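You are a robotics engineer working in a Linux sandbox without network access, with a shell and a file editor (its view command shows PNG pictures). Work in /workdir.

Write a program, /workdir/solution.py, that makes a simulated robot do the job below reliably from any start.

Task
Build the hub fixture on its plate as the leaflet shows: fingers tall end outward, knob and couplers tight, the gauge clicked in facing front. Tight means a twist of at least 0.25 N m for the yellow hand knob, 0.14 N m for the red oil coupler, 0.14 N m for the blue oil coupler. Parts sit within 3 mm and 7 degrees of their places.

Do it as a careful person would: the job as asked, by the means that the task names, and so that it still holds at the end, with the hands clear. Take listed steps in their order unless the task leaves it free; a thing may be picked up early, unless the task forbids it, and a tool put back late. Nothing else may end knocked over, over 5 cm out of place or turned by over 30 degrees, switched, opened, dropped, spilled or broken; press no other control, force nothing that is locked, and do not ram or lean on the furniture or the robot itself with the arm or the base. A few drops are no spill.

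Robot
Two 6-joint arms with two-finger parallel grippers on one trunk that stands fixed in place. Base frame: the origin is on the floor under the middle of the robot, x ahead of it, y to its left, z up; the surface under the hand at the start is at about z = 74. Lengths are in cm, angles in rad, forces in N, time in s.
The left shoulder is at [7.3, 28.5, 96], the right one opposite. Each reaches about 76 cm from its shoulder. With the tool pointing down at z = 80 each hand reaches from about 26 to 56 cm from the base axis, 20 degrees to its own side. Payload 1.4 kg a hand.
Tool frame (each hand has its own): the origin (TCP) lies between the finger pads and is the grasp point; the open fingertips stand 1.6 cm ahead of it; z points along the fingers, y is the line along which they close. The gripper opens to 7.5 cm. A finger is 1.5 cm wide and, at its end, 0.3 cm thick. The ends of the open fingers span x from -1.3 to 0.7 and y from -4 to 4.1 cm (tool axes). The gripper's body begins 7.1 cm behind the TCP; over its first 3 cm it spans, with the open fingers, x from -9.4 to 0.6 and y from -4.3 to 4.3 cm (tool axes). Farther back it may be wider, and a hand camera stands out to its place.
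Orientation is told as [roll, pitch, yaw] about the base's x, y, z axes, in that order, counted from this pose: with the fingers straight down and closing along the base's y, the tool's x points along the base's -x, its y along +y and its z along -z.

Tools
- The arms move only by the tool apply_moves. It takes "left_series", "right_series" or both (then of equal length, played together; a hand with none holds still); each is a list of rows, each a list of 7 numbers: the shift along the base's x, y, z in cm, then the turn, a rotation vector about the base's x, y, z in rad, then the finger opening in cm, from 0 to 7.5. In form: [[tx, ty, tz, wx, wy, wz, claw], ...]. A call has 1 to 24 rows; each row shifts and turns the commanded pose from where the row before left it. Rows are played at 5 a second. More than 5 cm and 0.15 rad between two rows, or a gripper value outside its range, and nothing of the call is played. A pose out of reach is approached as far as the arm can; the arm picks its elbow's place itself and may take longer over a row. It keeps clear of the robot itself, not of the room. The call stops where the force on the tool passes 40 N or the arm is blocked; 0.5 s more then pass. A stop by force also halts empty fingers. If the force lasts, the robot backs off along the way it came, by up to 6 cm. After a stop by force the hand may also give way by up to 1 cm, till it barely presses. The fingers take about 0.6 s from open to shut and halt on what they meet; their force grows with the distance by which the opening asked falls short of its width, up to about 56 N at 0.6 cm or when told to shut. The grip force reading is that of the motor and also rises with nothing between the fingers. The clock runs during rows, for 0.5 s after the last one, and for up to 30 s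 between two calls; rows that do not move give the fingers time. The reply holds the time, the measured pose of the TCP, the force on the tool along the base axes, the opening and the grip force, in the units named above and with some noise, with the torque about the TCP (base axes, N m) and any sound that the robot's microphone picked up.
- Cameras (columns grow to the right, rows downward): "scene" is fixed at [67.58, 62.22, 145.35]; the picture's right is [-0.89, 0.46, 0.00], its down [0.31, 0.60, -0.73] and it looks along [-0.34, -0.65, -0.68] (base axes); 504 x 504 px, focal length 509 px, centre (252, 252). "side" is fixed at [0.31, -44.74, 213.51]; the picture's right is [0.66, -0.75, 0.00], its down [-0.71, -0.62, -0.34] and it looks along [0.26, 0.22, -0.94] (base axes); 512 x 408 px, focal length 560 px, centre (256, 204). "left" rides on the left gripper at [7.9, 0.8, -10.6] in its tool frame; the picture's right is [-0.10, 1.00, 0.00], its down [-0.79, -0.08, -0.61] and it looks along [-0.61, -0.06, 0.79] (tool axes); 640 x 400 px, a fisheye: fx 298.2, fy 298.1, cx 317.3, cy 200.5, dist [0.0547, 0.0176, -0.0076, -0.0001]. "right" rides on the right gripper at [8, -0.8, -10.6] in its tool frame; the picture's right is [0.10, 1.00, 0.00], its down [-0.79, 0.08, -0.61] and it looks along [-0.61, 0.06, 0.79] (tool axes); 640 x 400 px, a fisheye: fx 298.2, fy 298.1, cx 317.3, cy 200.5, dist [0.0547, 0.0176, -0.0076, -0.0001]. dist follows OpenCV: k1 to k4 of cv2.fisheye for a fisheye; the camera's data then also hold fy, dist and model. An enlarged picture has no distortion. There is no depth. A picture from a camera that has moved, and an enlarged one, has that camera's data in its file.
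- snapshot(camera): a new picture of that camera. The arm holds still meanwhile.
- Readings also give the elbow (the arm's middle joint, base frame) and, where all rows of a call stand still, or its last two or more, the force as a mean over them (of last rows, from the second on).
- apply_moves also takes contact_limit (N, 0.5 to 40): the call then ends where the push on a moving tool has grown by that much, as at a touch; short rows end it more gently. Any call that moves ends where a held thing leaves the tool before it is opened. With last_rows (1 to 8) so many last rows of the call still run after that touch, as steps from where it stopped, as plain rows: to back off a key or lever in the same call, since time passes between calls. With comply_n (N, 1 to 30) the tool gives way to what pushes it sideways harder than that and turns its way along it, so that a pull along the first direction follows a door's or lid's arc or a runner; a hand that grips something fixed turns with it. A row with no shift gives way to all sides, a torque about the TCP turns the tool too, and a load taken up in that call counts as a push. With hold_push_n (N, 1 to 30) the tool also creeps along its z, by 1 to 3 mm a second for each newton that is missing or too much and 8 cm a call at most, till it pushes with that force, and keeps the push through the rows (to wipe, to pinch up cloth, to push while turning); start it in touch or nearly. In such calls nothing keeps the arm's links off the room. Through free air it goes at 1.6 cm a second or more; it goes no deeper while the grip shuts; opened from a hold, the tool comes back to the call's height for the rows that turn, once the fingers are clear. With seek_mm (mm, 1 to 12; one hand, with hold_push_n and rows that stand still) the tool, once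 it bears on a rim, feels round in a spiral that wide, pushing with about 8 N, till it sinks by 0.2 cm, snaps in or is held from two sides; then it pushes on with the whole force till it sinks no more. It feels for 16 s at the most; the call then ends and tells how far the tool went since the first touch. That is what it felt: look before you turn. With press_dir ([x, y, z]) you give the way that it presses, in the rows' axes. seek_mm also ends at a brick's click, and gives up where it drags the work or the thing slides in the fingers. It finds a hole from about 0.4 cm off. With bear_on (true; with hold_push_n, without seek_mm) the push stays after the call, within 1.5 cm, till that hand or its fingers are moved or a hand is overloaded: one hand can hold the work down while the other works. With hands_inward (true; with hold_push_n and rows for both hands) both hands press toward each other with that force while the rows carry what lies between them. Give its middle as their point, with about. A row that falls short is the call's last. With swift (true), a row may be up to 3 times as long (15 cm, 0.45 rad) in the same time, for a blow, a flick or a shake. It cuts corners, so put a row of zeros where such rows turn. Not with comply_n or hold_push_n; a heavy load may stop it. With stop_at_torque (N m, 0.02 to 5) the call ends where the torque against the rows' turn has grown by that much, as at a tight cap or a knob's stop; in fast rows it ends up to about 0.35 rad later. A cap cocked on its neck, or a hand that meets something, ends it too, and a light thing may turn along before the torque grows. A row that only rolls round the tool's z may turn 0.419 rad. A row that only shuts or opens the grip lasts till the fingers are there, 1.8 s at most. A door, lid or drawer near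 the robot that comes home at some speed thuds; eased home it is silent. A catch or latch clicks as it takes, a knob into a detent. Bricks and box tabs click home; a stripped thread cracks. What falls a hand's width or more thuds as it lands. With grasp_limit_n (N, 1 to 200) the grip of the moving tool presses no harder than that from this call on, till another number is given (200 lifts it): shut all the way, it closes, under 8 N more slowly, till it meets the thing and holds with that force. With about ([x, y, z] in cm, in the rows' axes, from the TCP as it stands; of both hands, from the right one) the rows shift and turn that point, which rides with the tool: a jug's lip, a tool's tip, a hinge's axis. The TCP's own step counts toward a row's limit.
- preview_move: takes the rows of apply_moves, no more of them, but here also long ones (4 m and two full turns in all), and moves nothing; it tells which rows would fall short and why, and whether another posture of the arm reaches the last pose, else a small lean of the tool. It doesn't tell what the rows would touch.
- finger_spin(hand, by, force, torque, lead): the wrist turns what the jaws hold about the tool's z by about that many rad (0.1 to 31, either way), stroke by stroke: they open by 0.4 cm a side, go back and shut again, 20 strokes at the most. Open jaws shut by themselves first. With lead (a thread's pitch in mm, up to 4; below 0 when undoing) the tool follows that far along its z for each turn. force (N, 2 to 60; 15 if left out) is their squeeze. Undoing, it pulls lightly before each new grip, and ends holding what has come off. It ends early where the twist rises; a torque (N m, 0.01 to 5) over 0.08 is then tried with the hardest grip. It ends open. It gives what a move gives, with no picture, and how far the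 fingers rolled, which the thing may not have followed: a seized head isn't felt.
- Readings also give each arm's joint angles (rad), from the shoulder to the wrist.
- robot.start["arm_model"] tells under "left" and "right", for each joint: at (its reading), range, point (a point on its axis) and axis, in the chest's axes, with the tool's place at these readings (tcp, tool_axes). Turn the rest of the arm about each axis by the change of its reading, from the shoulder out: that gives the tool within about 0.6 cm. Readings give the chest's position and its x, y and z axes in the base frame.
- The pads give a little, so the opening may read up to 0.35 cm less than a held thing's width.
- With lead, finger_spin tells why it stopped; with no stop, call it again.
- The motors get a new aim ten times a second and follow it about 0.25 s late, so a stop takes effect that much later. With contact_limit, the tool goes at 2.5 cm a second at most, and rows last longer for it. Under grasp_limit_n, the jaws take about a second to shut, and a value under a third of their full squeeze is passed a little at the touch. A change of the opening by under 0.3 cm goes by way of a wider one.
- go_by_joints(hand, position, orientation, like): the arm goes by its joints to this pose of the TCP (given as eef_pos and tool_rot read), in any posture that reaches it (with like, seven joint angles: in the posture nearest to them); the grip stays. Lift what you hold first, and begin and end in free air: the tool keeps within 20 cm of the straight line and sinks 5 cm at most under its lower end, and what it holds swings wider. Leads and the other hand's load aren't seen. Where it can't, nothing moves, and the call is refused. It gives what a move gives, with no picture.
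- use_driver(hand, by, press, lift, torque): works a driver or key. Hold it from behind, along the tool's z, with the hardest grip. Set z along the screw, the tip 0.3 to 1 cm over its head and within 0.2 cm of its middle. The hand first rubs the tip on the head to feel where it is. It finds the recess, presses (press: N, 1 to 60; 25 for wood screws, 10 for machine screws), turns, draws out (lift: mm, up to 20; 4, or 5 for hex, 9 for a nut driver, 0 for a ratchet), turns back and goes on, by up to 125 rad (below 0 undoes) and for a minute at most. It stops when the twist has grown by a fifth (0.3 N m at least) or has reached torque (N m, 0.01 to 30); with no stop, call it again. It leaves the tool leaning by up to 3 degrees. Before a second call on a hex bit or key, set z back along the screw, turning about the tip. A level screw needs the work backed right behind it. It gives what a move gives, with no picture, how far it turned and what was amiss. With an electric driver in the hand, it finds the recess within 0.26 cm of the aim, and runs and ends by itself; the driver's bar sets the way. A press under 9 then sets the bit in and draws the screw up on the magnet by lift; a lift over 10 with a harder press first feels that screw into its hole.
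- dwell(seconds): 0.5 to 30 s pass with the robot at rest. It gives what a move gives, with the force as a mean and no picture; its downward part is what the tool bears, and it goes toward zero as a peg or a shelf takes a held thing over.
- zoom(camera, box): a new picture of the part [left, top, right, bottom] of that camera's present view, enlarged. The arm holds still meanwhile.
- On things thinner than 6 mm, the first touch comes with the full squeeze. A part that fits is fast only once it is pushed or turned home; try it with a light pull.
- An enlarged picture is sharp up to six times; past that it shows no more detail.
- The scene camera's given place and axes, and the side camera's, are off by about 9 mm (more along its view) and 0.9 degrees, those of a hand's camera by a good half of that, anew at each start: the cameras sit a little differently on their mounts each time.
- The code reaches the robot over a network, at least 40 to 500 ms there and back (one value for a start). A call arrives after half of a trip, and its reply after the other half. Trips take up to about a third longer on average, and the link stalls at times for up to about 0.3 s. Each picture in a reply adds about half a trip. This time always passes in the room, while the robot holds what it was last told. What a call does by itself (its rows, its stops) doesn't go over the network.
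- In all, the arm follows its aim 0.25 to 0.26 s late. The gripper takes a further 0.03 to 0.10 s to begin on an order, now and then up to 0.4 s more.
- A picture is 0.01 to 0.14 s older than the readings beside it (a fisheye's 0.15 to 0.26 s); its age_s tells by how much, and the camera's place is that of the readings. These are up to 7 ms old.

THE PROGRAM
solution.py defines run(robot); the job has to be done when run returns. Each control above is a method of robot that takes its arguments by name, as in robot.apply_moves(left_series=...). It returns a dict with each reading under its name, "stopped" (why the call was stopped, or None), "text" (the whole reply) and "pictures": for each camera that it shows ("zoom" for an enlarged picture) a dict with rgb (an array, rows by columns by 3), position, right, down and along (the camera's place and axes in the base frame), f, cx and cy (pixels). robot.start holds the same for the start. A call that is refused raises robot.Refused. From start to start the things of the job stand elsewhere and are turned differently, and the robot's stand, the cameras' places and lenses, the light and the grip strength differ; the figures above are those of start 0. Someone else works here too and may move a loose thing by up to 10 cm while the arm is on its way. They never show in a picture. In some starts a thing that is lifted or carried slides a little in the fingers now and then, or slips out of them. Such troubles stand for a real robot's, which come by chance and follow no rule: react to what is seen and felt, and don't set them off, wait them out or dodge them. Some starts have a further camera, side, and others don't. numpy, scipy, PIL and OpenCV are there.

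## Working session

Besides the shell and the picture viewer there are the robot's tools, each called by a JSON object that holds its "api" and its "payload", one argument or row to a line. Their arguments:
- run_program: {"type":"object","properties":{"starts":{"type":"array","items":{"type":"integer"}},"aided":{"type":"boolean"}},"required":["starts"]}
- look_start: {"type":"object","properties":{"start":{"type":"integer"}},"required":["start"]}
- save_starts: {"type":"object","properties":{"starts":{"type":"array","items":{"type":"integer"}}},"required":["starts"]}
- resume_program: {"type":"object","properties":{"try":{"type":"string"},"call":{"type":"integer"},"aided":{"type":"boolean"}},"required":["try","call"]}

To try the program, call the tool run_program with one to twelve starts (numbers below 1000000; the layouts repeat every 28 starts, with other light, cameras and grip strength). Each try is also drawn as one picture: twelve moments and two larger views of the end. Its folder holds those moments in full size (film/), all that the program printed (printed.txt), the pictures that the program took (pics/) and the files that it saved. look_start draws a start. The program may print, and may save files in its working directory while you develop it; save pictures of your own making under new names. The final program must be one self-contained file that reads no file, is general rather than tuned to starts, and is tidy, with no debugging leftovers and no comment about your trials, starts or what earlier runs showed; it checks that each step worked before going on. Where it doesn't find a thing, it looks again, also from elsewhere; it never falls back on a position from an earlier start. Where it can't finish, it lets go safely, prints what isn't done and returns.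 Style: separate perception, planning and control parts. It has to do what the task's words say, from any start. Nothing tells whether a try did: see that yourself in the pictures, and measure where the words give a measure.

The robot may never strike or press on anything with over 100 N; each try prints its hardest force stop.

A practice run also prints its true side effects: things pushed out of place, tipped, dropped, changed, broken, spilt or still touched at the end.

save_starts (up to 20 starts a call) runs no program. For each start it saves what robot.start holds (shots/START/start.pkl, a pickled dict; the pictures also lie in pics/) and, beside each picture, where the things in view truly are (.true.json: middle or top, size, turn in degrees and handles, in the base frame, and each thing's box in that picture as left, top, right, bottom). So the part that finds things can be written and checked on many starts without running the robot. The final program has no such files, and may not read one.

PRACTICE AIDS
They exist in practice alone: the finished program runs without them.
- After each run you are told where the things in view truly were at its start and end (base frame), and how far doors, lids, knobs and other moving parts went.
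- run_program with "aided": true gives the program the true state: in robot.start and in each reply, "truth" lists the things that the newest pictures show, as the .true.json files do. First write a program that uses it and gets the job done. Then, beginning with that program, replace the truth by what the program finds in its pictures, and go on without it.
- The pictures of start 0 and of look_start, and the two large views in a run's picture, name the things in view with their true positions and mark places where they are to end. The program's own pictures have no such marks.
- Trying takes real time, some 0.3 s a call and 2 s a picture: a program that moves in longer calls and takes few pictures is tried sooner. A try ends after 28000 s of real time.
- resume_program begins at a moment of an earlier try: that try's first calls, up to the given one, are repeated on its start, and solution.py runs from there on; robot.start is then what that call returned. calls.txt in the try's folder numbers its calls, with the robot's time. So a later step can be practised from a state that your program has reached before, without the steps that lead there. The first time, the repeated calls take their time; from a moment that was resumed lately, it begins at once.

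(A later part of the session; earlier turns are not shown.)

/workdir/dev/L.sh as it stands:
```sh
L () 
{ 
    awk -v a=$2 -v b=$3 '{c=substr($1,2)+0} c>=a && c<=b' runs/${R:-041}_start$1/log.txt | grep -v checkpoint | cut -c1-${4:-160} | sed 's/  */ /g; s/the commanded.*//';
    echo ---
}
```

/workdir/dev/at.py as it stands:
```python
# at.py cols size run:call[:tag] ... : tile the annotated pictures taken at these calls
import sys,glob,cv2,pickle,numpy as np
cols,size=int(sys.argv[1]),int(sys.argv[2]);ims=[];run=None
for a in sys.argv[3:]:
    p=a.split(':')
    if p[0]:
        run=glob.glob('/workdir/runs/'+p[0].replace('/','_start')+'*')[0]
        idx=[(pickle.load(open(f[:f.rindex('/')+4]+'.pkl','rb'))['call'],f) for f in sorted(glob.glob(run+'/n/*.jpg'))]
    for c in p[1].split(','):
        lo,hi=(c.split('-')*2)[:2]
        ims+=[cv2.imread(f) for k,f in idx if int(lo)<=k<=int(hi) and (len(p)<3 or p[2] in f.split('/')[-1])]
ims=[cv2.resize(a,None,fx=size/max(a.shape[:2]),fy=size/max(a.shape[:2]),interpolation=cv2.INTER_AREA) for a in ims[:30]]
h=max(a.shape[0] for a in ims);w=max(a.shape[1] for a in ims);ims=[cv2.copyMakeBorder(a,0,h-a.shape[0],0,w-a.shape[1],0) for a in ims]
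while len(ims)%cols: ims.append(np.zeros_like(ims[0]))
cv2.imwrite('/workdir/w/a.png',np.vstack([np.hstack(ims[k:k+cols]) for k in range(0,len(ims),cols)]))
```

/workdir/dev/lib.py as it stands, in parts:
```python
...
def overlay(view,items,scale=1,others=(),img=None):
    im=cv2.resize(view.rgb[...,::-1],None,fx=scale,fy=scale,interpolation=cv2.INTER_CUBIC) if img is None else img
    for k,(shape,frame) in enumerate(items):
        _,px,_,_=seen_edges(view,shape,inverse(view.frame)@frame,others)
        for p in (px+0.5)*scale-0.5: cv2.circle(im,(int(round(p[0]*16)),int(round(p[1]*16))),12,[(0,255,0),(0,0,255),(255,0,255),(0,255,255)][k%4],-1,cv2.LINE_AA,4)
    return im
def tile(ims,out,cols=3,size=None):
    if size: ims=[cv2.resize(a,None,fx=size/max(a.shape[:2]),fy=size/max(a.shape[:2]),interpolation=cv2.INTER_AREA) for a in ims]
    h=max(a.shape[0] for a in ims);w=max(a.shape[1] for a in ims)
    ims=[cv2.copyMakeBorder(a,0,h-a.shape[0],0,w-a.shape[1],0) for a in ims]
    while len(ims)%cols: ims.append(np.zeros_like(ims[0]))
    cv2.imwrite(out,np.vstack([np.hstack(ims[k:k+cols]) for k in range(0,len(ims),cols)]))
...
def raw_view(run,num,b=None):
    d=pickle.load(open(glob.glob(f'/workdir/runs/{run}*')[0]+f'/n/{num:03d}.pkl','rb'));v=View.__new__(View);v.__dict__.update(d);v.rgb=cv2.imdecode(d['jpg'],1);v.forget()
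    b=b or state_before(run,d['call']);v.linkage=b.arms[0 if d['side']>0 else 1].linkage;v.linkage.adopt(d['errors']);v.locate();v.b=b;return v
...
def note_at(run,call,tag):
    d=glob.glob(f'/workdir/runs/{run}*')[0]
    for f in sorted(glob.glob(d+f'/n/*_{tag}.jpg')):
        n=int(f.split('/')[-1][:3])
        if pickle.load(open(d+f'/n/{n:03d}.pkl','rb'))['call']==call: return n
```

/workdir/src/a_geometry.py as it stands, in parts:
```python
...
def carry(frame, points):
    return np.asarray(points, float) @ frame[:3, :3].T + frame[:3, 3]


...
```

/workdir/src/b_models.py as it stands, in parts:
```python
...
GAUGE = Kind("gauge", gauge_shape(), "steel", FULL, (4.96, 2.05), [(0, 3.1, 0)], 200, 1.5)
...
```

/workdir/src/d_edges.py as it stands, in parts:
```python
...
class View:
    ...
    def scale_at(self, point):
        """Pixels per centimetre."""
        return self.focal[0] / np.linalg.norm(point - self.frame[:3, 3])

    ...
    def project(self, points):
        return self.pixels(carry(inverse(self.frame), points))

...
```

View /workdir/w/a.png

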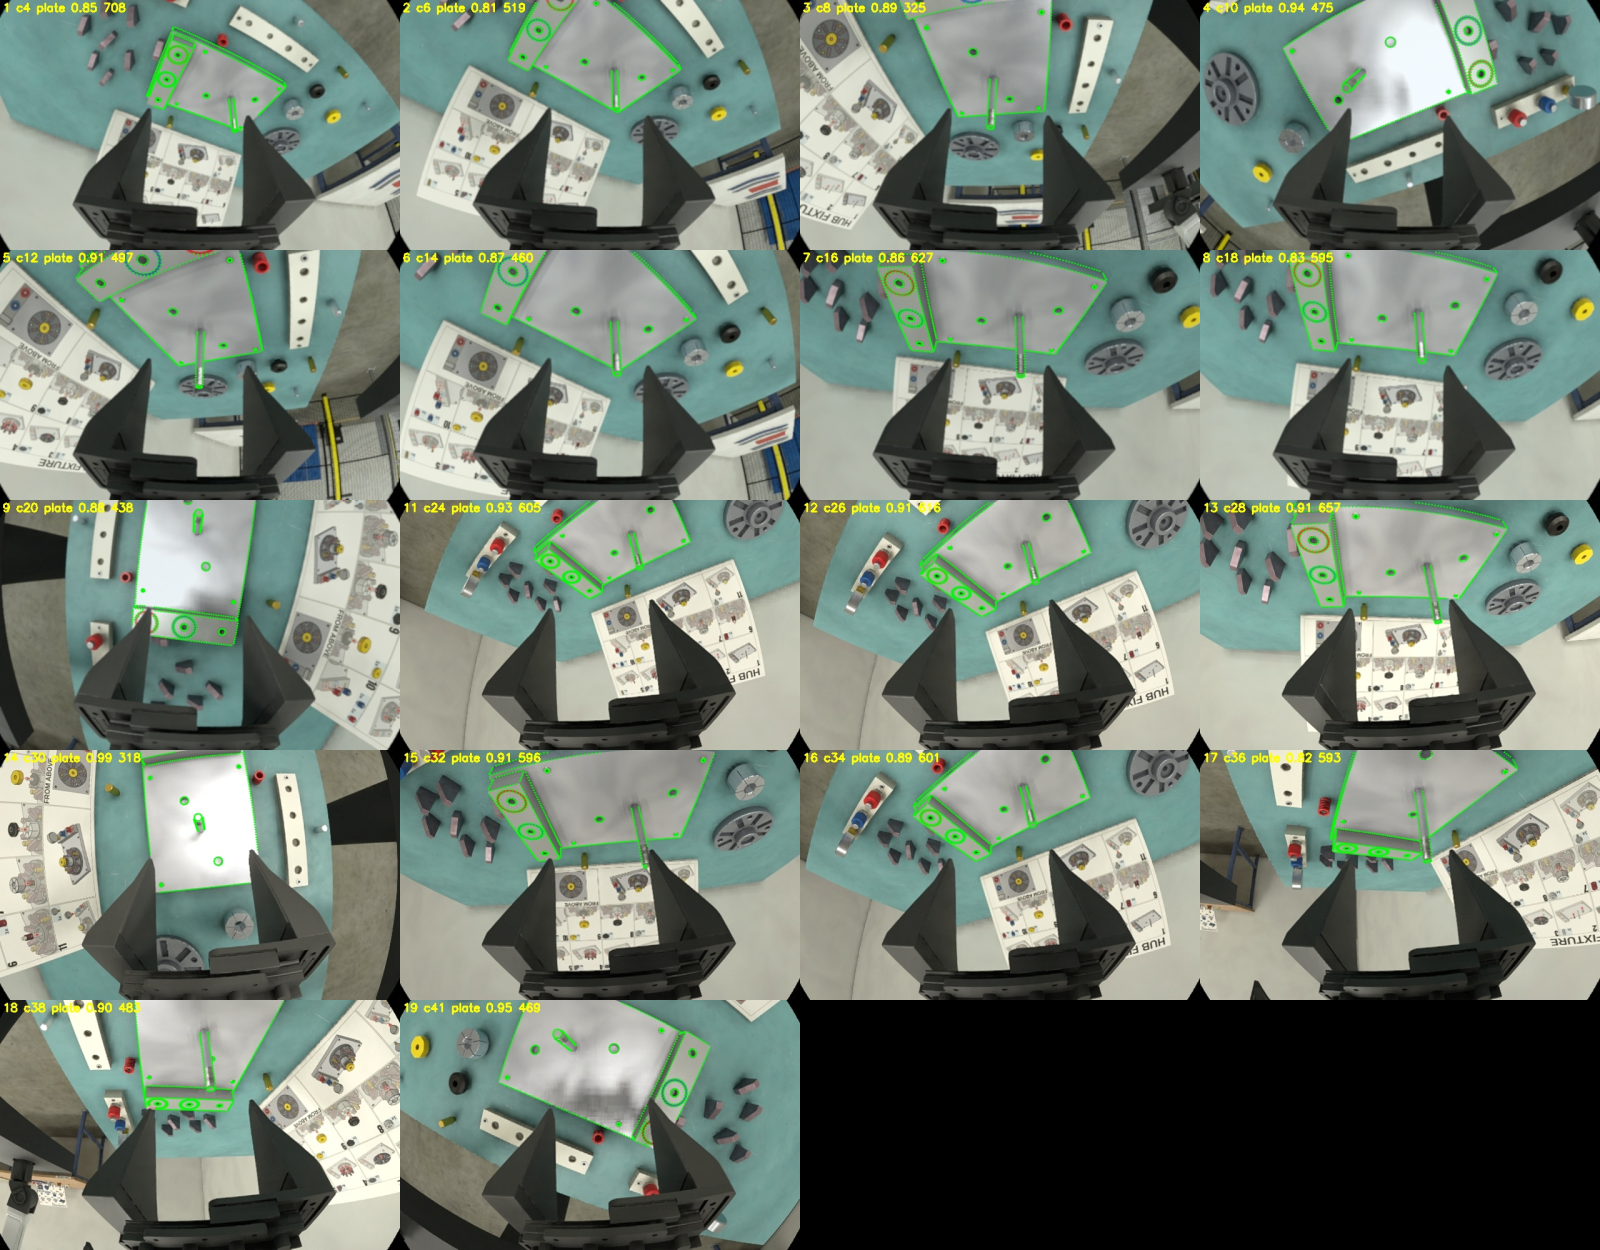

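```bash
cd /workdir; source dev/L.sh; L 57 265 298 170; L 69 97 105; L 69 243 251; L 33 540 552; L 65 454 461; L 75 392 411;  L 75 444 460; L 75 866 893 200; L 75 945 966 200
```

```text
[265] base 0.63 1049 [-0.04 0.166 -0.045 -0.001 -0.001 0.003]
[265] seated finger 1.00 99 [ 0.011 0.01 0.115 0.006 0.023 -0.002]
[265] == plan finger 4.93 right 1.78 tilt 29.00 0 up 0.00 roll 0.00 relay [ 43.192 -35.491 73.995] 0.01
[267] other 0.64914554 0.4754906 0.01
[267] refind finger 0.64914554 [ 0.362 0.148 -0.007 -0.001 0. -0.003]
[267] neighbour pin 0.8195186 [0.049 0.094 0.016]
[267] == plan finger 6.50 right 1.78 tilt 32.00 0.35 up 0.00 roll 0.00 relay [ 43.451 -35.198 73.988] 0.07
[269] other 0.7459694 0.7739335 0.10
[269] refind finger 0.7739335 [0.143 0.123 0.031 0.003 0. 0.013]
[269] == plan finger 6.86 right 1.78 tilt 29.00 0.35 up 0.00 roll 0.00 relay [ 43.526 -35.025 74.019] 0.10
[271] refind finger 0.78935444 [-0.077 -0.059 0.008 -0.001 0. 0. ]
[273] at grasp [-1.548 -0.092 -0.413] [-0.308 -2.626 -0.149]
[273] !! the fingers do not get round the finger
[274] == plan finger 8.02 right 1.78 tilt 24.00 0.70 up 0.00 roll 0.00 relay [ 43.484 -35.112 74.027] 0.06
[276] refind finger 0.785393 [-0.024 -0.012 0.006 -0.001 0. 0.01 ]
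[278] at grasp [-0.421 -0.009 -0.547] [-0.019 -0.655 0.038]
[279] at grasp [-0.543 0.035 -0.477] [ 0.192 -0.7 0.132]
[280] at grasp [-0.799 0.007 -0.35 ] [ 0.066 -1.345 -0.062]
[280] !! the fingers do not get round the finger
[281] == plan finger 9.63 right 4.90 tilt 8.00 2.50 up 0.00 roll 0.00 relay [ 43.468 -35.133 74.033] 0.06
[283] refind finger 0.96727014 [-0.202 -0.365 -0.001 -0.001 0.001 -0.025]
[283] neighbour pin 0.975 [-0.05 -0.212 -0.01 ]
[285] at grasp [ 0.035 -0.066 0.021] [-0.144 0.188 -0.087]
[286] gripped finger 3.24 26.10
[288] held 0.35 102 [ 0.003 -0.305 -0.215] [ -0.058 -17.868 -0.147] 3.24
[288] new leave 2.89 False
[292] held 0.37 125 [ 0.058 -0.022 -0.934] [ 0.049 -0.485 -0.075] 3.24
[293] set down [-0.095 0.064 0.287] [-0.7, 0.8, 7.0]
[296] == plan finger 0.60 right 2.98 tilt 24.00 0 up 0.00 roll 0.00 direct [ 41.063 -48.926 74. ] 0.00
[298] other 0.5024081 0.602725 0.02
[298] refind finger 0.602725 [ 0.069 0.317 0.005 0. -0. 0.441]
[298] == plan finger 1.25 right 2.98 tilt 16.00 0.35 up 0.00 roll 0.00 direct [ 40.845 -49.167 74.005] 0.02
---
[97] missing []
[97] == plan dowel 1.92 right 3.00 tilt 42.00 0 up 0.00 roll 0.00 direct [38.226 9.562 73.999] 0.02
[100] other 0.5737938 0.57375985 0.06
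[100] refind dowel 0.5737938 [ 0.565 0.555 0.027 -0. 0.001 0. ]
[102] at grasp [-0.328 0.068 0.044] [ 0.23 -0.336 0.251]
[103] at grasp [-0.408 0.013 -0.104] [ 0.375 -0.437 0.119]
[104] at grasp [-0.507 0.007 -0.095] [ 0.634 -0.355 0.008]
[104] !! the fingers do not get round the dowel
[105] == plan dowel 1.97 right 3.00 tilt 42.00 0 up 0.00 roll 0.00 direct [46.091 5.644 73.992] 0.06
---
[243] base 0.60 491 [ 0.084 0.229 -0.065 -0.003 0.001 0.002]
[243] seated finger 0.82 76 [ 0.002 -0.003 0.072 0.002 0.002 -0.002]
[243] == plan finger 5.31 right 2.98 tilt 0.00 0 up 0.00 roll 0.00 relay [ 48.99 -18.456 73.984] 0.10
[246] refind finger 0.8670033 [ 0.11 -0.017 -0.006 0.002 0. -0.002]
[248] at grasp [-0.063 -0.243 -0.132] [-0.142 -0.024 -0.103]
[249] at grasp [-0.236 -0.051 -0.148] [ 0.191 -0.433 0.131]
[250] at grasp [ 0.33 -0.16 0.362] [-0.291 0.667 0.12 ]
[250] !! the fingers do not get round the finger
[251] == plan finger 6.68 right 2.98 tilt 24.00 0 up 0.00 roll 0.00 relay [ 49.1 -18.473 73.978] 0.02
---
[540] base 0.71 984 [-0.044 0.037 -0.115 0.002 -0. 0.006]
[540] seated finger 0.85 115 [ 0.005 -0.004 0.143 -0.013 0.005 0.019]
[540] == plan finger 4.97 right 1.78 tilt 24.00 0.35 up 0.00 roll 0.00 relay [ 48.898 -16.437 73.997] 0.05
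[542] other 0.6445528 0.6406854 0.05
[542] refind finger 0.6445528 [ 0.202 -0.219 -0.001 -0.001 -0. -0.004]
[544] at grasp [-0.956 0.328 -0.606] [ 0.336 -1.628 0.214]
[544] !! the fingers do not get round the finger
[545] == plan finger 5.75 right 1.78 tilt 16.00 0.70 up 0.00 roll 0.00 relay [ 49.112 -16.644 73.996] 0.07
[547] other 0.5907273 0.5855437 90.02
[547] refind finger 0.5907273 [-0.174 0.065 -0.012 0.001 0. 0.01 ]
[549] at grasp [-0.211 0.115 -0.457] [-0.099 0.231 0.099]
[550] at grasp [-0.35 0.11 -0.45] [ 0.156 -0.568 0.015]
[551] at grasp [-0.564 0.097 -0.386] [ 0.265 -0.795 0.05 ]
[551] !! the fingers do not get round the finger
[552] == plan finger 8.09 right 4.90 tilt 35.00 2.50 up 0.00 roll 0.00 relay [ 48.935 -16.588 73.984] 0.05
---
[454] base 0.55 1002 [ 0.062 -0.217 -0.039 0.002 -0.002 0.001]
[454] seated finger 0.90 114 [ 0.011 0.014 -0.011 -0.003 0.006 -0.005]
[454] == plan pin 4.43 left 3.19 tilt 55.00 0.60 up 0.00 roll 0.00 direct [ 36.694 -21.428 73.999] 0.02
[457] refind pin 0.8454546 [ 0.193 -0.191 0.035 0.001 0.001 0. ]
[459] at grasp [ 0.267 -0.05 0.007] [ 0.4 0.077 -0.253]
[460] at grasp [-0.707 0.051 -0.158] [-0.878 -0.597 -0.094]
[460] !! the fingers do not get round the pin
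[461] == plan pin 5.02 left 3.19 tilt 50.00 0 up 0.40 roll 0.00 direct [ 36.886 -21.62 74.034] 0.11
---
[392] base 0.63 1252 [ 0.019 -0.099 0.054 0.003 -0.005 0.008]
[392] seated finger 0.85 91 [ 0.012 -0.027 0.057 0.007 0.018 0.003]
[392] == plan pin 3.57 left 3.19 tilt 46.00 0 up 0.00 roll 0.00 direct [46.502 4.807 74. ] 0.10
[395] other 0.7210834 0.7168013 0.04
[395] refind pin 0.7210834 [-0.637 0.053 -0.008 -0. 0.001 -0. ]
[397] at grasp [-0.083 0.124 0.168] [-0.057 -0.101 0.128]
[398] gripped pin 1.29 30.60
[400] held 0.65 112 [ 0.38 -0.164 -0.1 ] [ 0.01 -9.424 -0.022] 1.29
[400] !! the pin cannot be put there as it is held
[403] held 0.77 112 [ 0.001 0.018 -0.012] [ 0.042 0.246 -0.087] 1.29
[406] held 0.70 114 [ 0.01 0.002 -0.006] [-0.042 -0.234 0.087] 1.29
[407] set down [ 0.474 -0.242 -0.023] [-0.7, 1.0, 1.9]
[411] == plan pin 3.59 left 3.19 tilt 46.00 0 up 0.00 roll 0.00 direct [ 38.428 -16.014 73.998] 0.07
---
[444] base 0.71 1223 [-0.1 -0.322 -0. -0.006 -0. -0.001]
[444] seated pin 0.90 88 [ 0.041 0.015 -0.05 0.001 0.001 -0. ]
[444] == plan spring 3.48 left 3.50 tilt 55.00 0 up 0.00 roll 0.00 direct [75.544 26.421 73.991] 0.05
[446] other 0.14588752 0.14579213 0.01
[446] !! the spring is not where it was
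[450] missing []
[450] == plan spring 3.60 left 3.50 tilt 55.00 0 up 0.00 roll 0.00 direct [75.614 26.208 73.98 ] 0.07
[452] refind spring 0.82919466 [ 0.354 0.199 -0.044 0. 0.001 -0. ]
[454] at grasp [-0.38 0.035 -0.058] [-0.216 -0.595 -0.019]
[455] at grasp [-0.733 -0.129 -0.144] [-0.211 -1.107 0.025]
[455] !! the fingers do not get round the spring
[456] == plan spring 5.85 left 3.50 tilt 55.00 0 up 0.00 roll 0.00 direct [75.968 26.407 73.937] 0.04
[458] other 0.68458366 0.77521133 0.03
[458] refind spring 0.77521133 [ 0.451 0.172 0.11 -0. 0.001 0. ]
[460] at grasp [-0.305 -0.148 -0.034] [ 0.004 -0.434 0.148]
---
[866] base 0.63 616 [ 0.023 0.055 0.105 -0.003 0.002 0.002]
[866] seated blue coupler 0.64 203 [-0.002 0.008 0.072 0.006 -0.013 -0. ]
[866] == plan gauge 1.09 right 6.76 tilt 38.00 0 up 0.00 roll 0.00 direct [ 43.645 -33.449 76. ] 0.00
[868] other 0.6846487 0.67752963 0.02
[868] refind gauge 0.6846487 [-0.053 -0.135 0.013 -0. 0. 0.044]
[870] at grasp [ 0.038 0.128 -0.143] [0.044 0.388 0.195]
[871] gripped gauge 4.87 53.10
[873] held 0.81 346 [-0.206 -0.034 0.016] [ 0.601 -0.419 -0.368] 4.87
[876] held 0.87 356 [-0.02 -0.022 0.003] [ 0.358 0.096 -0.067] 4.87
[876] base 0.61 251 [ 0.017 -0.021 0.111 -0.003 0.001 0. ]
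[877] dab 1.50 [0. 0.] [ 0.112 0.029 -0.469] [-0.007 -0.127 -0.018] [-0.7, -0.7, 3.1]
[880] after [ 0.634 0.052 0.039 -0.001 -0.03 -0. ] [1.1, -0.6, 2.4]
[882] stopped: apply_moves stopped in row 2 (right hand): the arm was blocked; 
[882] !! stopped in row 2 (right hand): the arm was blocked; 
[885] held 0.66 341 [-0.236 -0.009 0.16 ] [ 0.086 2.979 -0.242] 4.87
[888] held 0.85 333 [-0.168 0.091 -0.039] [ 0.072 2.721 -0.368] 4.87
[889] set down [ 0.32 -0.256 -0.003] [-0.6, 0.1, 3.2]
[893] == plan gauge 1.88 right 6.76 tilt 38.00 0 up 0.00 roll 0.00 direct [ 40.49 -51.974 75.5 ] 0.00
---
[945] == plan gauge 3.44 right 6.76 tilt 61.00 0 up 0.00 roll 0.00 direct [ 40.654 -51.989 75.5 ] 0.00
[947] other 0.48062143 0.45815325 0.11
[947] refind gauge 0.48062143 [-0.121 -0.02 -0.035 -0.002 0.001 -0.01 ]
[949] at grasp [ 0.163 -0.078 -0.096] [0.131 0.001 0.108]
[950] gripped gauge 4.82 52.90
[952] held 0.86 278 [ 0.028 -0.035 -0.241] [ 0.027 -0.386 -0.139] 4.82
[955] held 0.83 278 [ 0.037 -0.012 0.004] [ 0.054 -0.348 -0.2 ] 4.82
[955] base 0.62 215 [-0.187 -0.034 0.126 -0.002 0.004 0.004]
[956] dab 1.50 [0. 0.] [ 0.108 0.042 -0.703] [-0.045 0.33 -0.02 ] [0.3, -0.8, -0.6]
[957] after [ 0.186 -0.023 -0.066 -0.002 0.001 -0.002] [-1.0, -1.4, 2.5]
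[958] heard: snap
[960] click 7 1 -0.38 0.03 [4.2, 2.4, -6.0]
[964] base 0.62 217 [-0.196 -0.071 0.148 -0.001 0.006 0.004]
[964] seated gauge 0.91 230 [ 0.025 -0.017 -0.089 -0.008 0.013 -0.004]
---
```

```bash
cd /workdir; source dev/L.sh; L 81 443 486 190; L 81 587 616 190; python dev/at.py 4 400 041/81:443-475 041/57:267,269,271,276,283
```

```text
[443] base 0.67 895 [ 0.033 0.025 0.073 -0.001 0.001 -0. ]
[443] seated pin 0.96 83 [-0.032 -0.024 -0.095 0.004 0.001 -0. ]
[443] == plan pin 8.24 right 3.19 tilt 13.33 0.93 up 0.00 roll 111.30 relay [ 40.351 -12.427 74.698] 89.97
[446] refind pin 0.8492063 [ 0.001 0.019 -0.077 -0.011 -0. 0. ]
[448] at grasp [ 0.171 -0.163 0.196] [ 0.039 0.466 -0.074]
[449] gripped pin 1.28 25.90
[451] held 0.62 130 [ 0.064 -0.012 -0.116] [ 0.003 -0.994 0.069] 1.28
[454] held 0.67 130 [0.064 0.035 0.403] [-0.002 -0.184 -0.033] 1.28
[455] set down [ 0.044 -0.017 0.524] [-2.9, 0.1, 5.9]
[458] == plan pin 7.12 right 3.19 tilt 4.30 0.14 up 0.00 roll 66.30 relay [ 45.536 -36.972 74.695] 90.00
[460] refind pin 0.8349738 [ 0.005 0.227 -0.031 0.004 0. 0. ]
[462] at grasp [0.046 0.126 0.05 ] [-0.146 0.313 -0.037]
[463] gripped pin 1.30 26.40
[465] held 0.78 97 [-0.023 0.066 -0.339] [ 0.001 0.529 -0.005] 1.30
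[465] new leave 5.55 False
[468] held 0.90 97 [-0.003 0. 0.006] [-0.008 0.214 0.043] 1.30
[469] set down [ 0.216 0.056 -0.328] [-0.2, 0.5, 1.0]
[472] == plan pin 7.13 right 3.19 tilt 4.30 0.14 up 0.00 roll 66.30 relay [ 45.752 -36.886 74.695] 90.00
[474] refind pin 0.83611715 [ 0.007 0.2 -0.137 0.008 0. -0. ]
[476] at grasp [ 0.034 -0.004 0.016] [-0.083 0.063 0.132]
[477] gripped pin 1.31 26.90
[479] held 0.67 99 [-0.021 0.085 -0.267] [-0.014 -0.42 0.071] 1.31
[482] held 0.82 95 [ 0.002 0.037 -0.024] [-0.006 0.755 0.031] 1.31
[483] set down [-0.15 0.091 -0.292] [0.4, 0.3, 3.3]
[486] == plan pin 7.12 right 3.19 tilt 4.30 0.14 up 0.00 roll 66.30 relay [ 45.383 -36.803 74.695] 90.00
---
[587] == plan pin 7.12 right 3.19 tilt 4.30 0.14 up 0.00 roll 66.30 relay [ 45.496 -37.014 74.695] 90.00
[589] refind pin 0.8323952 [ 0.007 0.099 -0.083 0.009 0. 0. ]
[591] at grasp [0.059 0.093 0.05 ] [-0.106 -0.104 -0.278]
[592] gripped pin 1.30 26.30
[593] stopped: apply_moves stopped in row 5 (right hand): the held thing left the tool; 
[593] !! stopped in row 5 (right hand): the held thing left the tool; 
[601] missing []
[601] == plan pin 2.49 right 3.19 tilt 52.70 0.01 up 0.00 roll 3.30 relay [ 44.825 -38.453 74.691] 90.00
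[603] refind pin 0.85279584 [ 0.011 0.25 0.11 0.013 -0. -0. ]
[605] at grasp [ 0.059 0.013 -0.095] [-0.194 0.19 -0.065]
[606] gripped pin 1.31 25.60
[608] held 0.83 88 [-0.022 0.04 -0.249] [-0.005 0.492 0.019] 1.31
[608] new leave 1.13 False
[612] held 0.86 86 [ 0.009 -0.004 -0.124] [-0.004 0.004 0.015] 1.31
[613] set down [ 0.248 -0.124 -0.252] [-1.2, 0.1, 1.7]
[616] == plan pin 1.05 right 3.19 tilt 16.00 0 up 0.00 roll 0.00 direct [ 42.331 -47.371 74. ] 0.00
---
```

View /workdir/w/a.png

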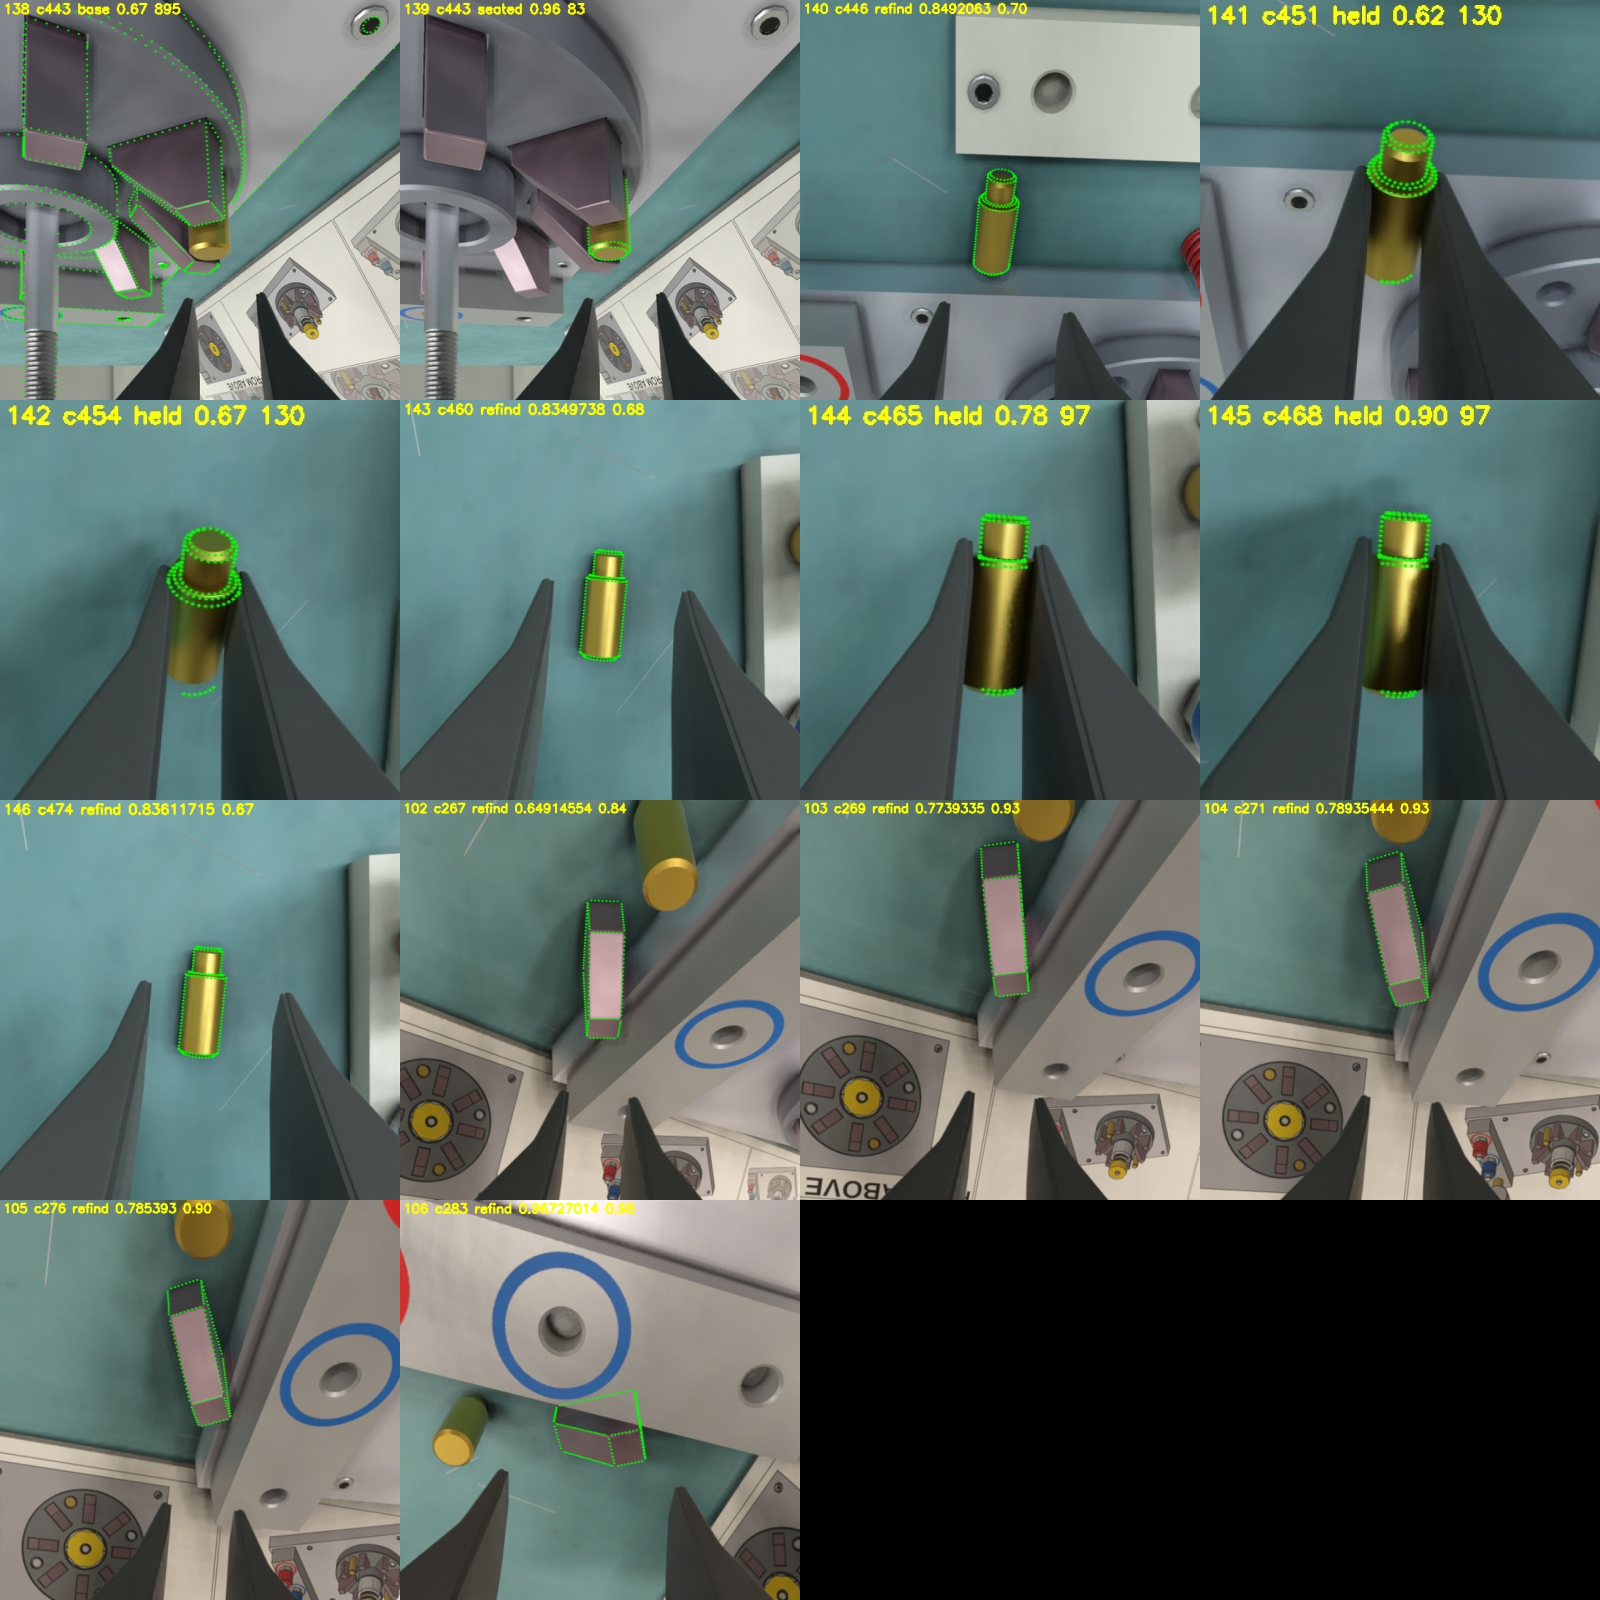

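```bash
cd /workdir; source dev/L.sh; L 75 893 945 200;  python dev/at.py 4 400 041/75:868-888,902,911,955,964
```

```text
[893] == plan gauge 1.88 right 6.76 tilt 38.00 0 up 0.00 roll 0.00 direct [ 40.49 -51.974 75.5 ] 0.00
[895] other 0.7194907 0.7244232 0.12
[895] refind gauge 0.7194907 [-0.036 0.073 0.094 -0.001 0.002 -0.027]
[897] at grasp [ 0.043 -0.009 -0.006] [ 0.075 0.26 -0.061]
[898] gripped gauge 4.87 52.80
[900] held 0.83 342 [-0.043 -0.03 -0.103] [ 0.356 -0.315 -0.575] 4.87
[903] held 0.80 347 [-0.026 -0.045 -0.1 ] [ 0.313 -0.326 -0.665] 4.87
[903] base 0.62 278 [ 0.009 -0.022 0.128 -0.002 0.002 -0. ]
[904] dab 1.50 [0. 0.] [-0.023 0.012 -0.573] [-0.003 0.333 0.019] [0.3, -0.4, 1.7]
[906] after [ 0.461 -0.016 -0.021 -0. -0.021 -0.004] [-2.0, 0.0, 0.5]
[908] stopped: apply_moves stopped in row 2 (right hand): the arm was blocked; 
[908] !! stopped in row 2 (right hand): the arm was blocked; 
[911] held 0.72 334 [-0.257 -0.038 0.04 ] [ 0.225 2.477 -0.678] 4.87
[914] held 0.83 329 [-0.121 0.052 -0.041] [ 0.091 2.332 -0.485] 4.87
[915] set down [ 0.441 -0.373 -0.031] [-0.3, -1.3, 1.9]
[919] == plan gauge 2.68 right 6.76 tilt 38.00 0 up 0.00 roll 0.00 direct [ 40.583 -52.096 75.5 ] 0.00
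[921] other 0.56533784 0.6736816 0.15
[921] refind gauge 0.6736816 [ 0.031 0.021 0.099 -0.002 0.002 -0.013]
[923] at grasp [ 0.069 -0.007 0.004] [ 0.202 0.036 -0.101]
[924] gripped gauge 4.88 53.60
[926] held 0.84 343 [-0.031 -0.029 -0.086] [ 0.185 -0.296 -0.324] 4.88
[929] held 0.81 351 [-0.013 -0.048 -0.084] [ 0.276 -0.395 -0.433] 4.88
[929] base 0.62 276 [ 0.013 -0.009 0.108 -0.002 0.002 0. ]
[930] dab 1.50 [0. 0.] [ 0.043 0.002 -0.431] [ 0.095 -0.156 0.176] [0.6, -0.5, 1.9]
[932] after [ 0.74 0.006 0.189 0.004 -0.035 -0.004] [0.1, 0.1, -0.8]
[934] stopped: apply_moves stopped in row 3 (right hand): the arm was blocked; 
[934] !! stopped in row 3 (right hand): the arm was blocked; 
[937] held 0.63 343 [-0.165 -0.045 0.078] [ 0.193 1.635 -0.461] 4.86
[940] held 0.82 329 [-0.175 0.079 -0.054] [ 0.127 2.827 -0.57 ] 4.86
[941] set down [ 0.48 -0.287 0.001] [-1.4, 0.2, 1.7]
[945] == plan gauge 3.44 right 6.76 tilt 61.00 0 up 0.00 roll 0.00 direct [ 40.654 -51.989 75.5 ] 0.00
---
```

View /workdir/w/a.png

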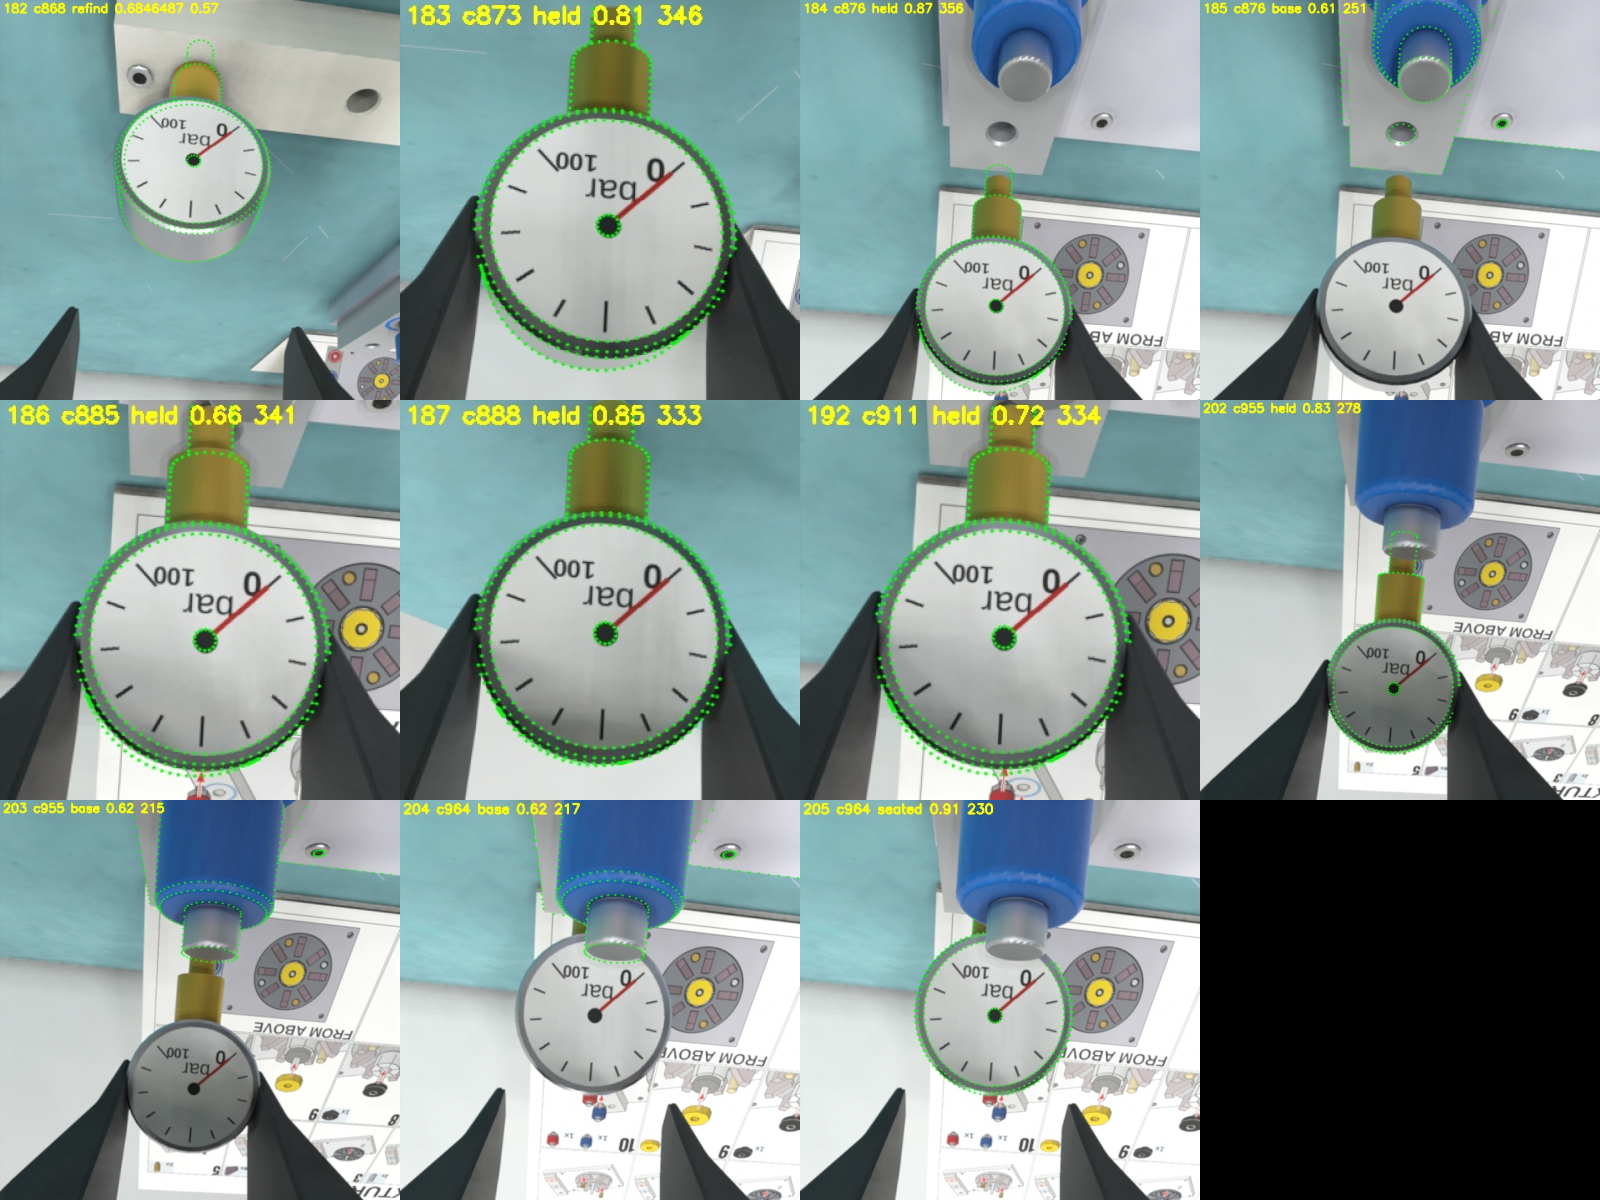

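```bash
cd /workdir/w; cat > c3.py <<'E'
exec(open('/workdir/dev/lib.py').read())
ims=[]
for run,call,tag in (('041_start75',876,'held'),('041_start75',895,'refind'),('041_start75',947,'refind'),('041_start50',611,'held'),('041_start63',615,'held'),('041_start60',765,'held')):
    n=note_at(run,call,tag)
    if n is None: print('no',run);continue
    v=raw_view(run,n);f=v.frames[0];c=v.project(carry(f,(0,0,-0.3)));r=2.2*v.scale_at(f[:3,3])
    im=overlay(v,[(GAUGE.shape,f)],3);ims.append(cv2.resize(cv2.getRectSubPix(im,(int(6*r),int(6*r)),tuple(map(float,3*c))),(450,450)))
tile(ims,'a.png',3)
E
python c3.py; cd ..; grep -h -A12 "== plan gauge" runs/041_start{50,63,60,65,81,33}/log.txt | grep -E "plan|dab|stir|after|click|held" | cut -c1-170
```

```text
[601] == plan gauge 0.16 right 6.76 tilt 0.00 0 up 0.00 roll 0.00 direct [ 27.559 -52.872  76.   ] 0.00
[608] held 0.88 314 [-0.033  0.006  0.18 ] [-0.068  0.178  0.565] 4.84
[611] held 0.75 313 [0.006 0.001 0.015] [-0.003 -0.128  0.151] 4.84
[612]   dab 1.50 [0. 0.] [-0.095 -0.02  -0.446] [ 0.213 -0.066  0.228] [1.4, -0.2, -0.6]
[613] after [-0.118 -0.037  0.114 -0.001 -0.001  0.004] [1.2, 0.4, 2.6]
[616] click 7 1 0.02 0.19 [-2.8, 0.5, -2.5]
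[605] == plan gauge 0.41 right 6.76 tilt 16.00 0 up 0.00 roll 0.00 direct [ 32.105 -32.508  76.   ] 0.00
[612] held 0.93 334 [-0.014 -0.002 -0.074] [-0.032 -0.163  0.111] 4.85
[615] held 0.90 318 [-0.023  0.005 -0.076] [-0.084 -0.03   0.198] 4.85
[616]   dab 1.50 [0. 0.] [ 0.052  0.178 -0.602] [ 0.116 -0.244  0.053] [0.6, 1.4, 0.5]
[617] after [ 0.021  0.18  -0.044  0.002 -0.004 -0.001] [0.5, 0.2, 4.4]
[620] click 7 1 -0.23 0.08 [1.7, 1.8, -5.8]
[755] == plan gauge 0.78 right 6.76 tilt 32.00 0 up 0.00 roll 0.00 direct [ 38.75  -27.399  76.   ] 0.00
[762] held 0.89 341 [-0.04  -0.037 -0.161] [ 0.259  0.007 -0.18 ] 4.84
[765] held 0.89 341 [ 0.003 -0.01  -0.005] [ 0.125  0.029 -0.126] 4.84
[766]   dab 1.50 [0. 0.] [ 0.049 -0.057 -0.468] [-0.098 -0.027  0.057] [0.6, -0.8, -0.4]
[767] after [ 0.045 -0.031 -0.062 -0.001 -0.002  0.002] [-1.5, -0.2, -0.5]
[770] click 7 1 -0.21 0.14 [-2.9, -0.7, -4.7]
[867] == plan gauge 0.79 right 6.76 tilt 32.00 0 up 0.00 roll 0.00 direct [ 43.103 -41.937  76.   ] 0.00
[874] held 0.87 342 [-0.051  0.006 -0.017] [-0.022 -0.187  0.098] 4.87
[877] held 0.87 342 [-0.051  0.007 -0.021] [-0.038 -0.201  0.09 ] 4.87
[878]   dab 1.50 [0. 0.] [ 0.345 -0.015 -0.283] [ 0.258 -0.335 -0.006] [1.3, -0.1, 3.0]
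[879]   stir 1.50 [0. 0.] [ 0.248  0.108 -0.209] [ 0.335 -0.836  0.197] [1.4, 0.5, -1.2]
[880]   dab 1.50 [-0.  0.] [-0.    -0.035 -0.434] [ 0.306 -0.328 -0.09 ] [-5.9, -0.7, 0.4]
[883] after [-0.106  0.034  0.018  0.    -0.003  0.015] [-3.8, -0.2, 2.3]
[927] == plan gauge 0.66 right 6.76 tilt 24.00 0 up 0.00 roll 0.00 direct [ 38.947 -36.95   76.   ] 0.00
[934] held 0.89 341 [-0.05   0.01  -0.039] [ 0.004 -0.374  0.381] 4.85
[937] held 0.91 327 [-0.064  0.012 -0.048] [-0.009 -0.122  0.354] 4.85
[938]   dab 1.50 [0. 0.] [ 0.137 -0.018 -0.355] [ 0.157 -0.086 -0.046] [-0.2, 0.3, 2.0]
[939]   stir 1.50 [0. 0.] [ 0.173  0.249 -0.298] [ 0.172 -0.655  0.235] [2.5, -0.1, 0.0]
[940]   dab 1.50 [-0.  0.] [ 0.158  0.031 -0.356] [ 0.004 -0.374  0.054] [2.4, 0.2, 3.6]
[941]   stir 1.50 [-0.  0.] [ 0.163  0.208 -0.284] [ 0.177 -0.77   0.178] [4.2, 0.3, -0.8]
[942]   dab 1.50 [ 0.006 -0.07 ] [-0.072  0.002 -0.527] [-0.104  0.019 -0.104] [0.2, -0.7, 0.6]
[943] after [-0.084  0.001  0.063 -0.002  0.004 -0.002] [0.8, 0.3, 3.8]
[1001] == plan gauge 0.70 right 6.76 tilt 29.00 0 up 0.00 roll 0.00 direct [ 37.414 -29.467  76.   ] 0.00
[1008] held 0.81 334 [-0.215  0.014 -0.026] [0.606 0.212 0.541] 4.84
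[1011] held 0.83 326 [-0.034 -0.011  0.018] [ 0.26  -0.07   0.176] 4.84
[1012]   dab 1.50 [0. 0.] [ 0.239 -0.025 -0.334] [-0.192 -0.599 -0.07 ] [0.2, 0.5, 0.8]
[1013]   stir 1.50 [0. 0.] [ 0.027  0.196 -0.196] [ 0.153 -0.613  0.123] [-1.2, -0.8, -2.4]
[1014]   dab 1.50 [-0.  0.] [ 0.169 -0.101 -0.336] [ 0.121 -0.327 -0.192] [-0.2, -1.1, 0.9]
[1015]   stir 1.50 [-0.  0.] [-0.098  0.085 -0.535] [ 0.107 -0.331 -0.196] [1.3, -0.1, -1.2]
[1016] after [-0.069  0.029  0.071 -0.002 -0.004 -0.001] [-2.2, -1.6, 2.1]
```

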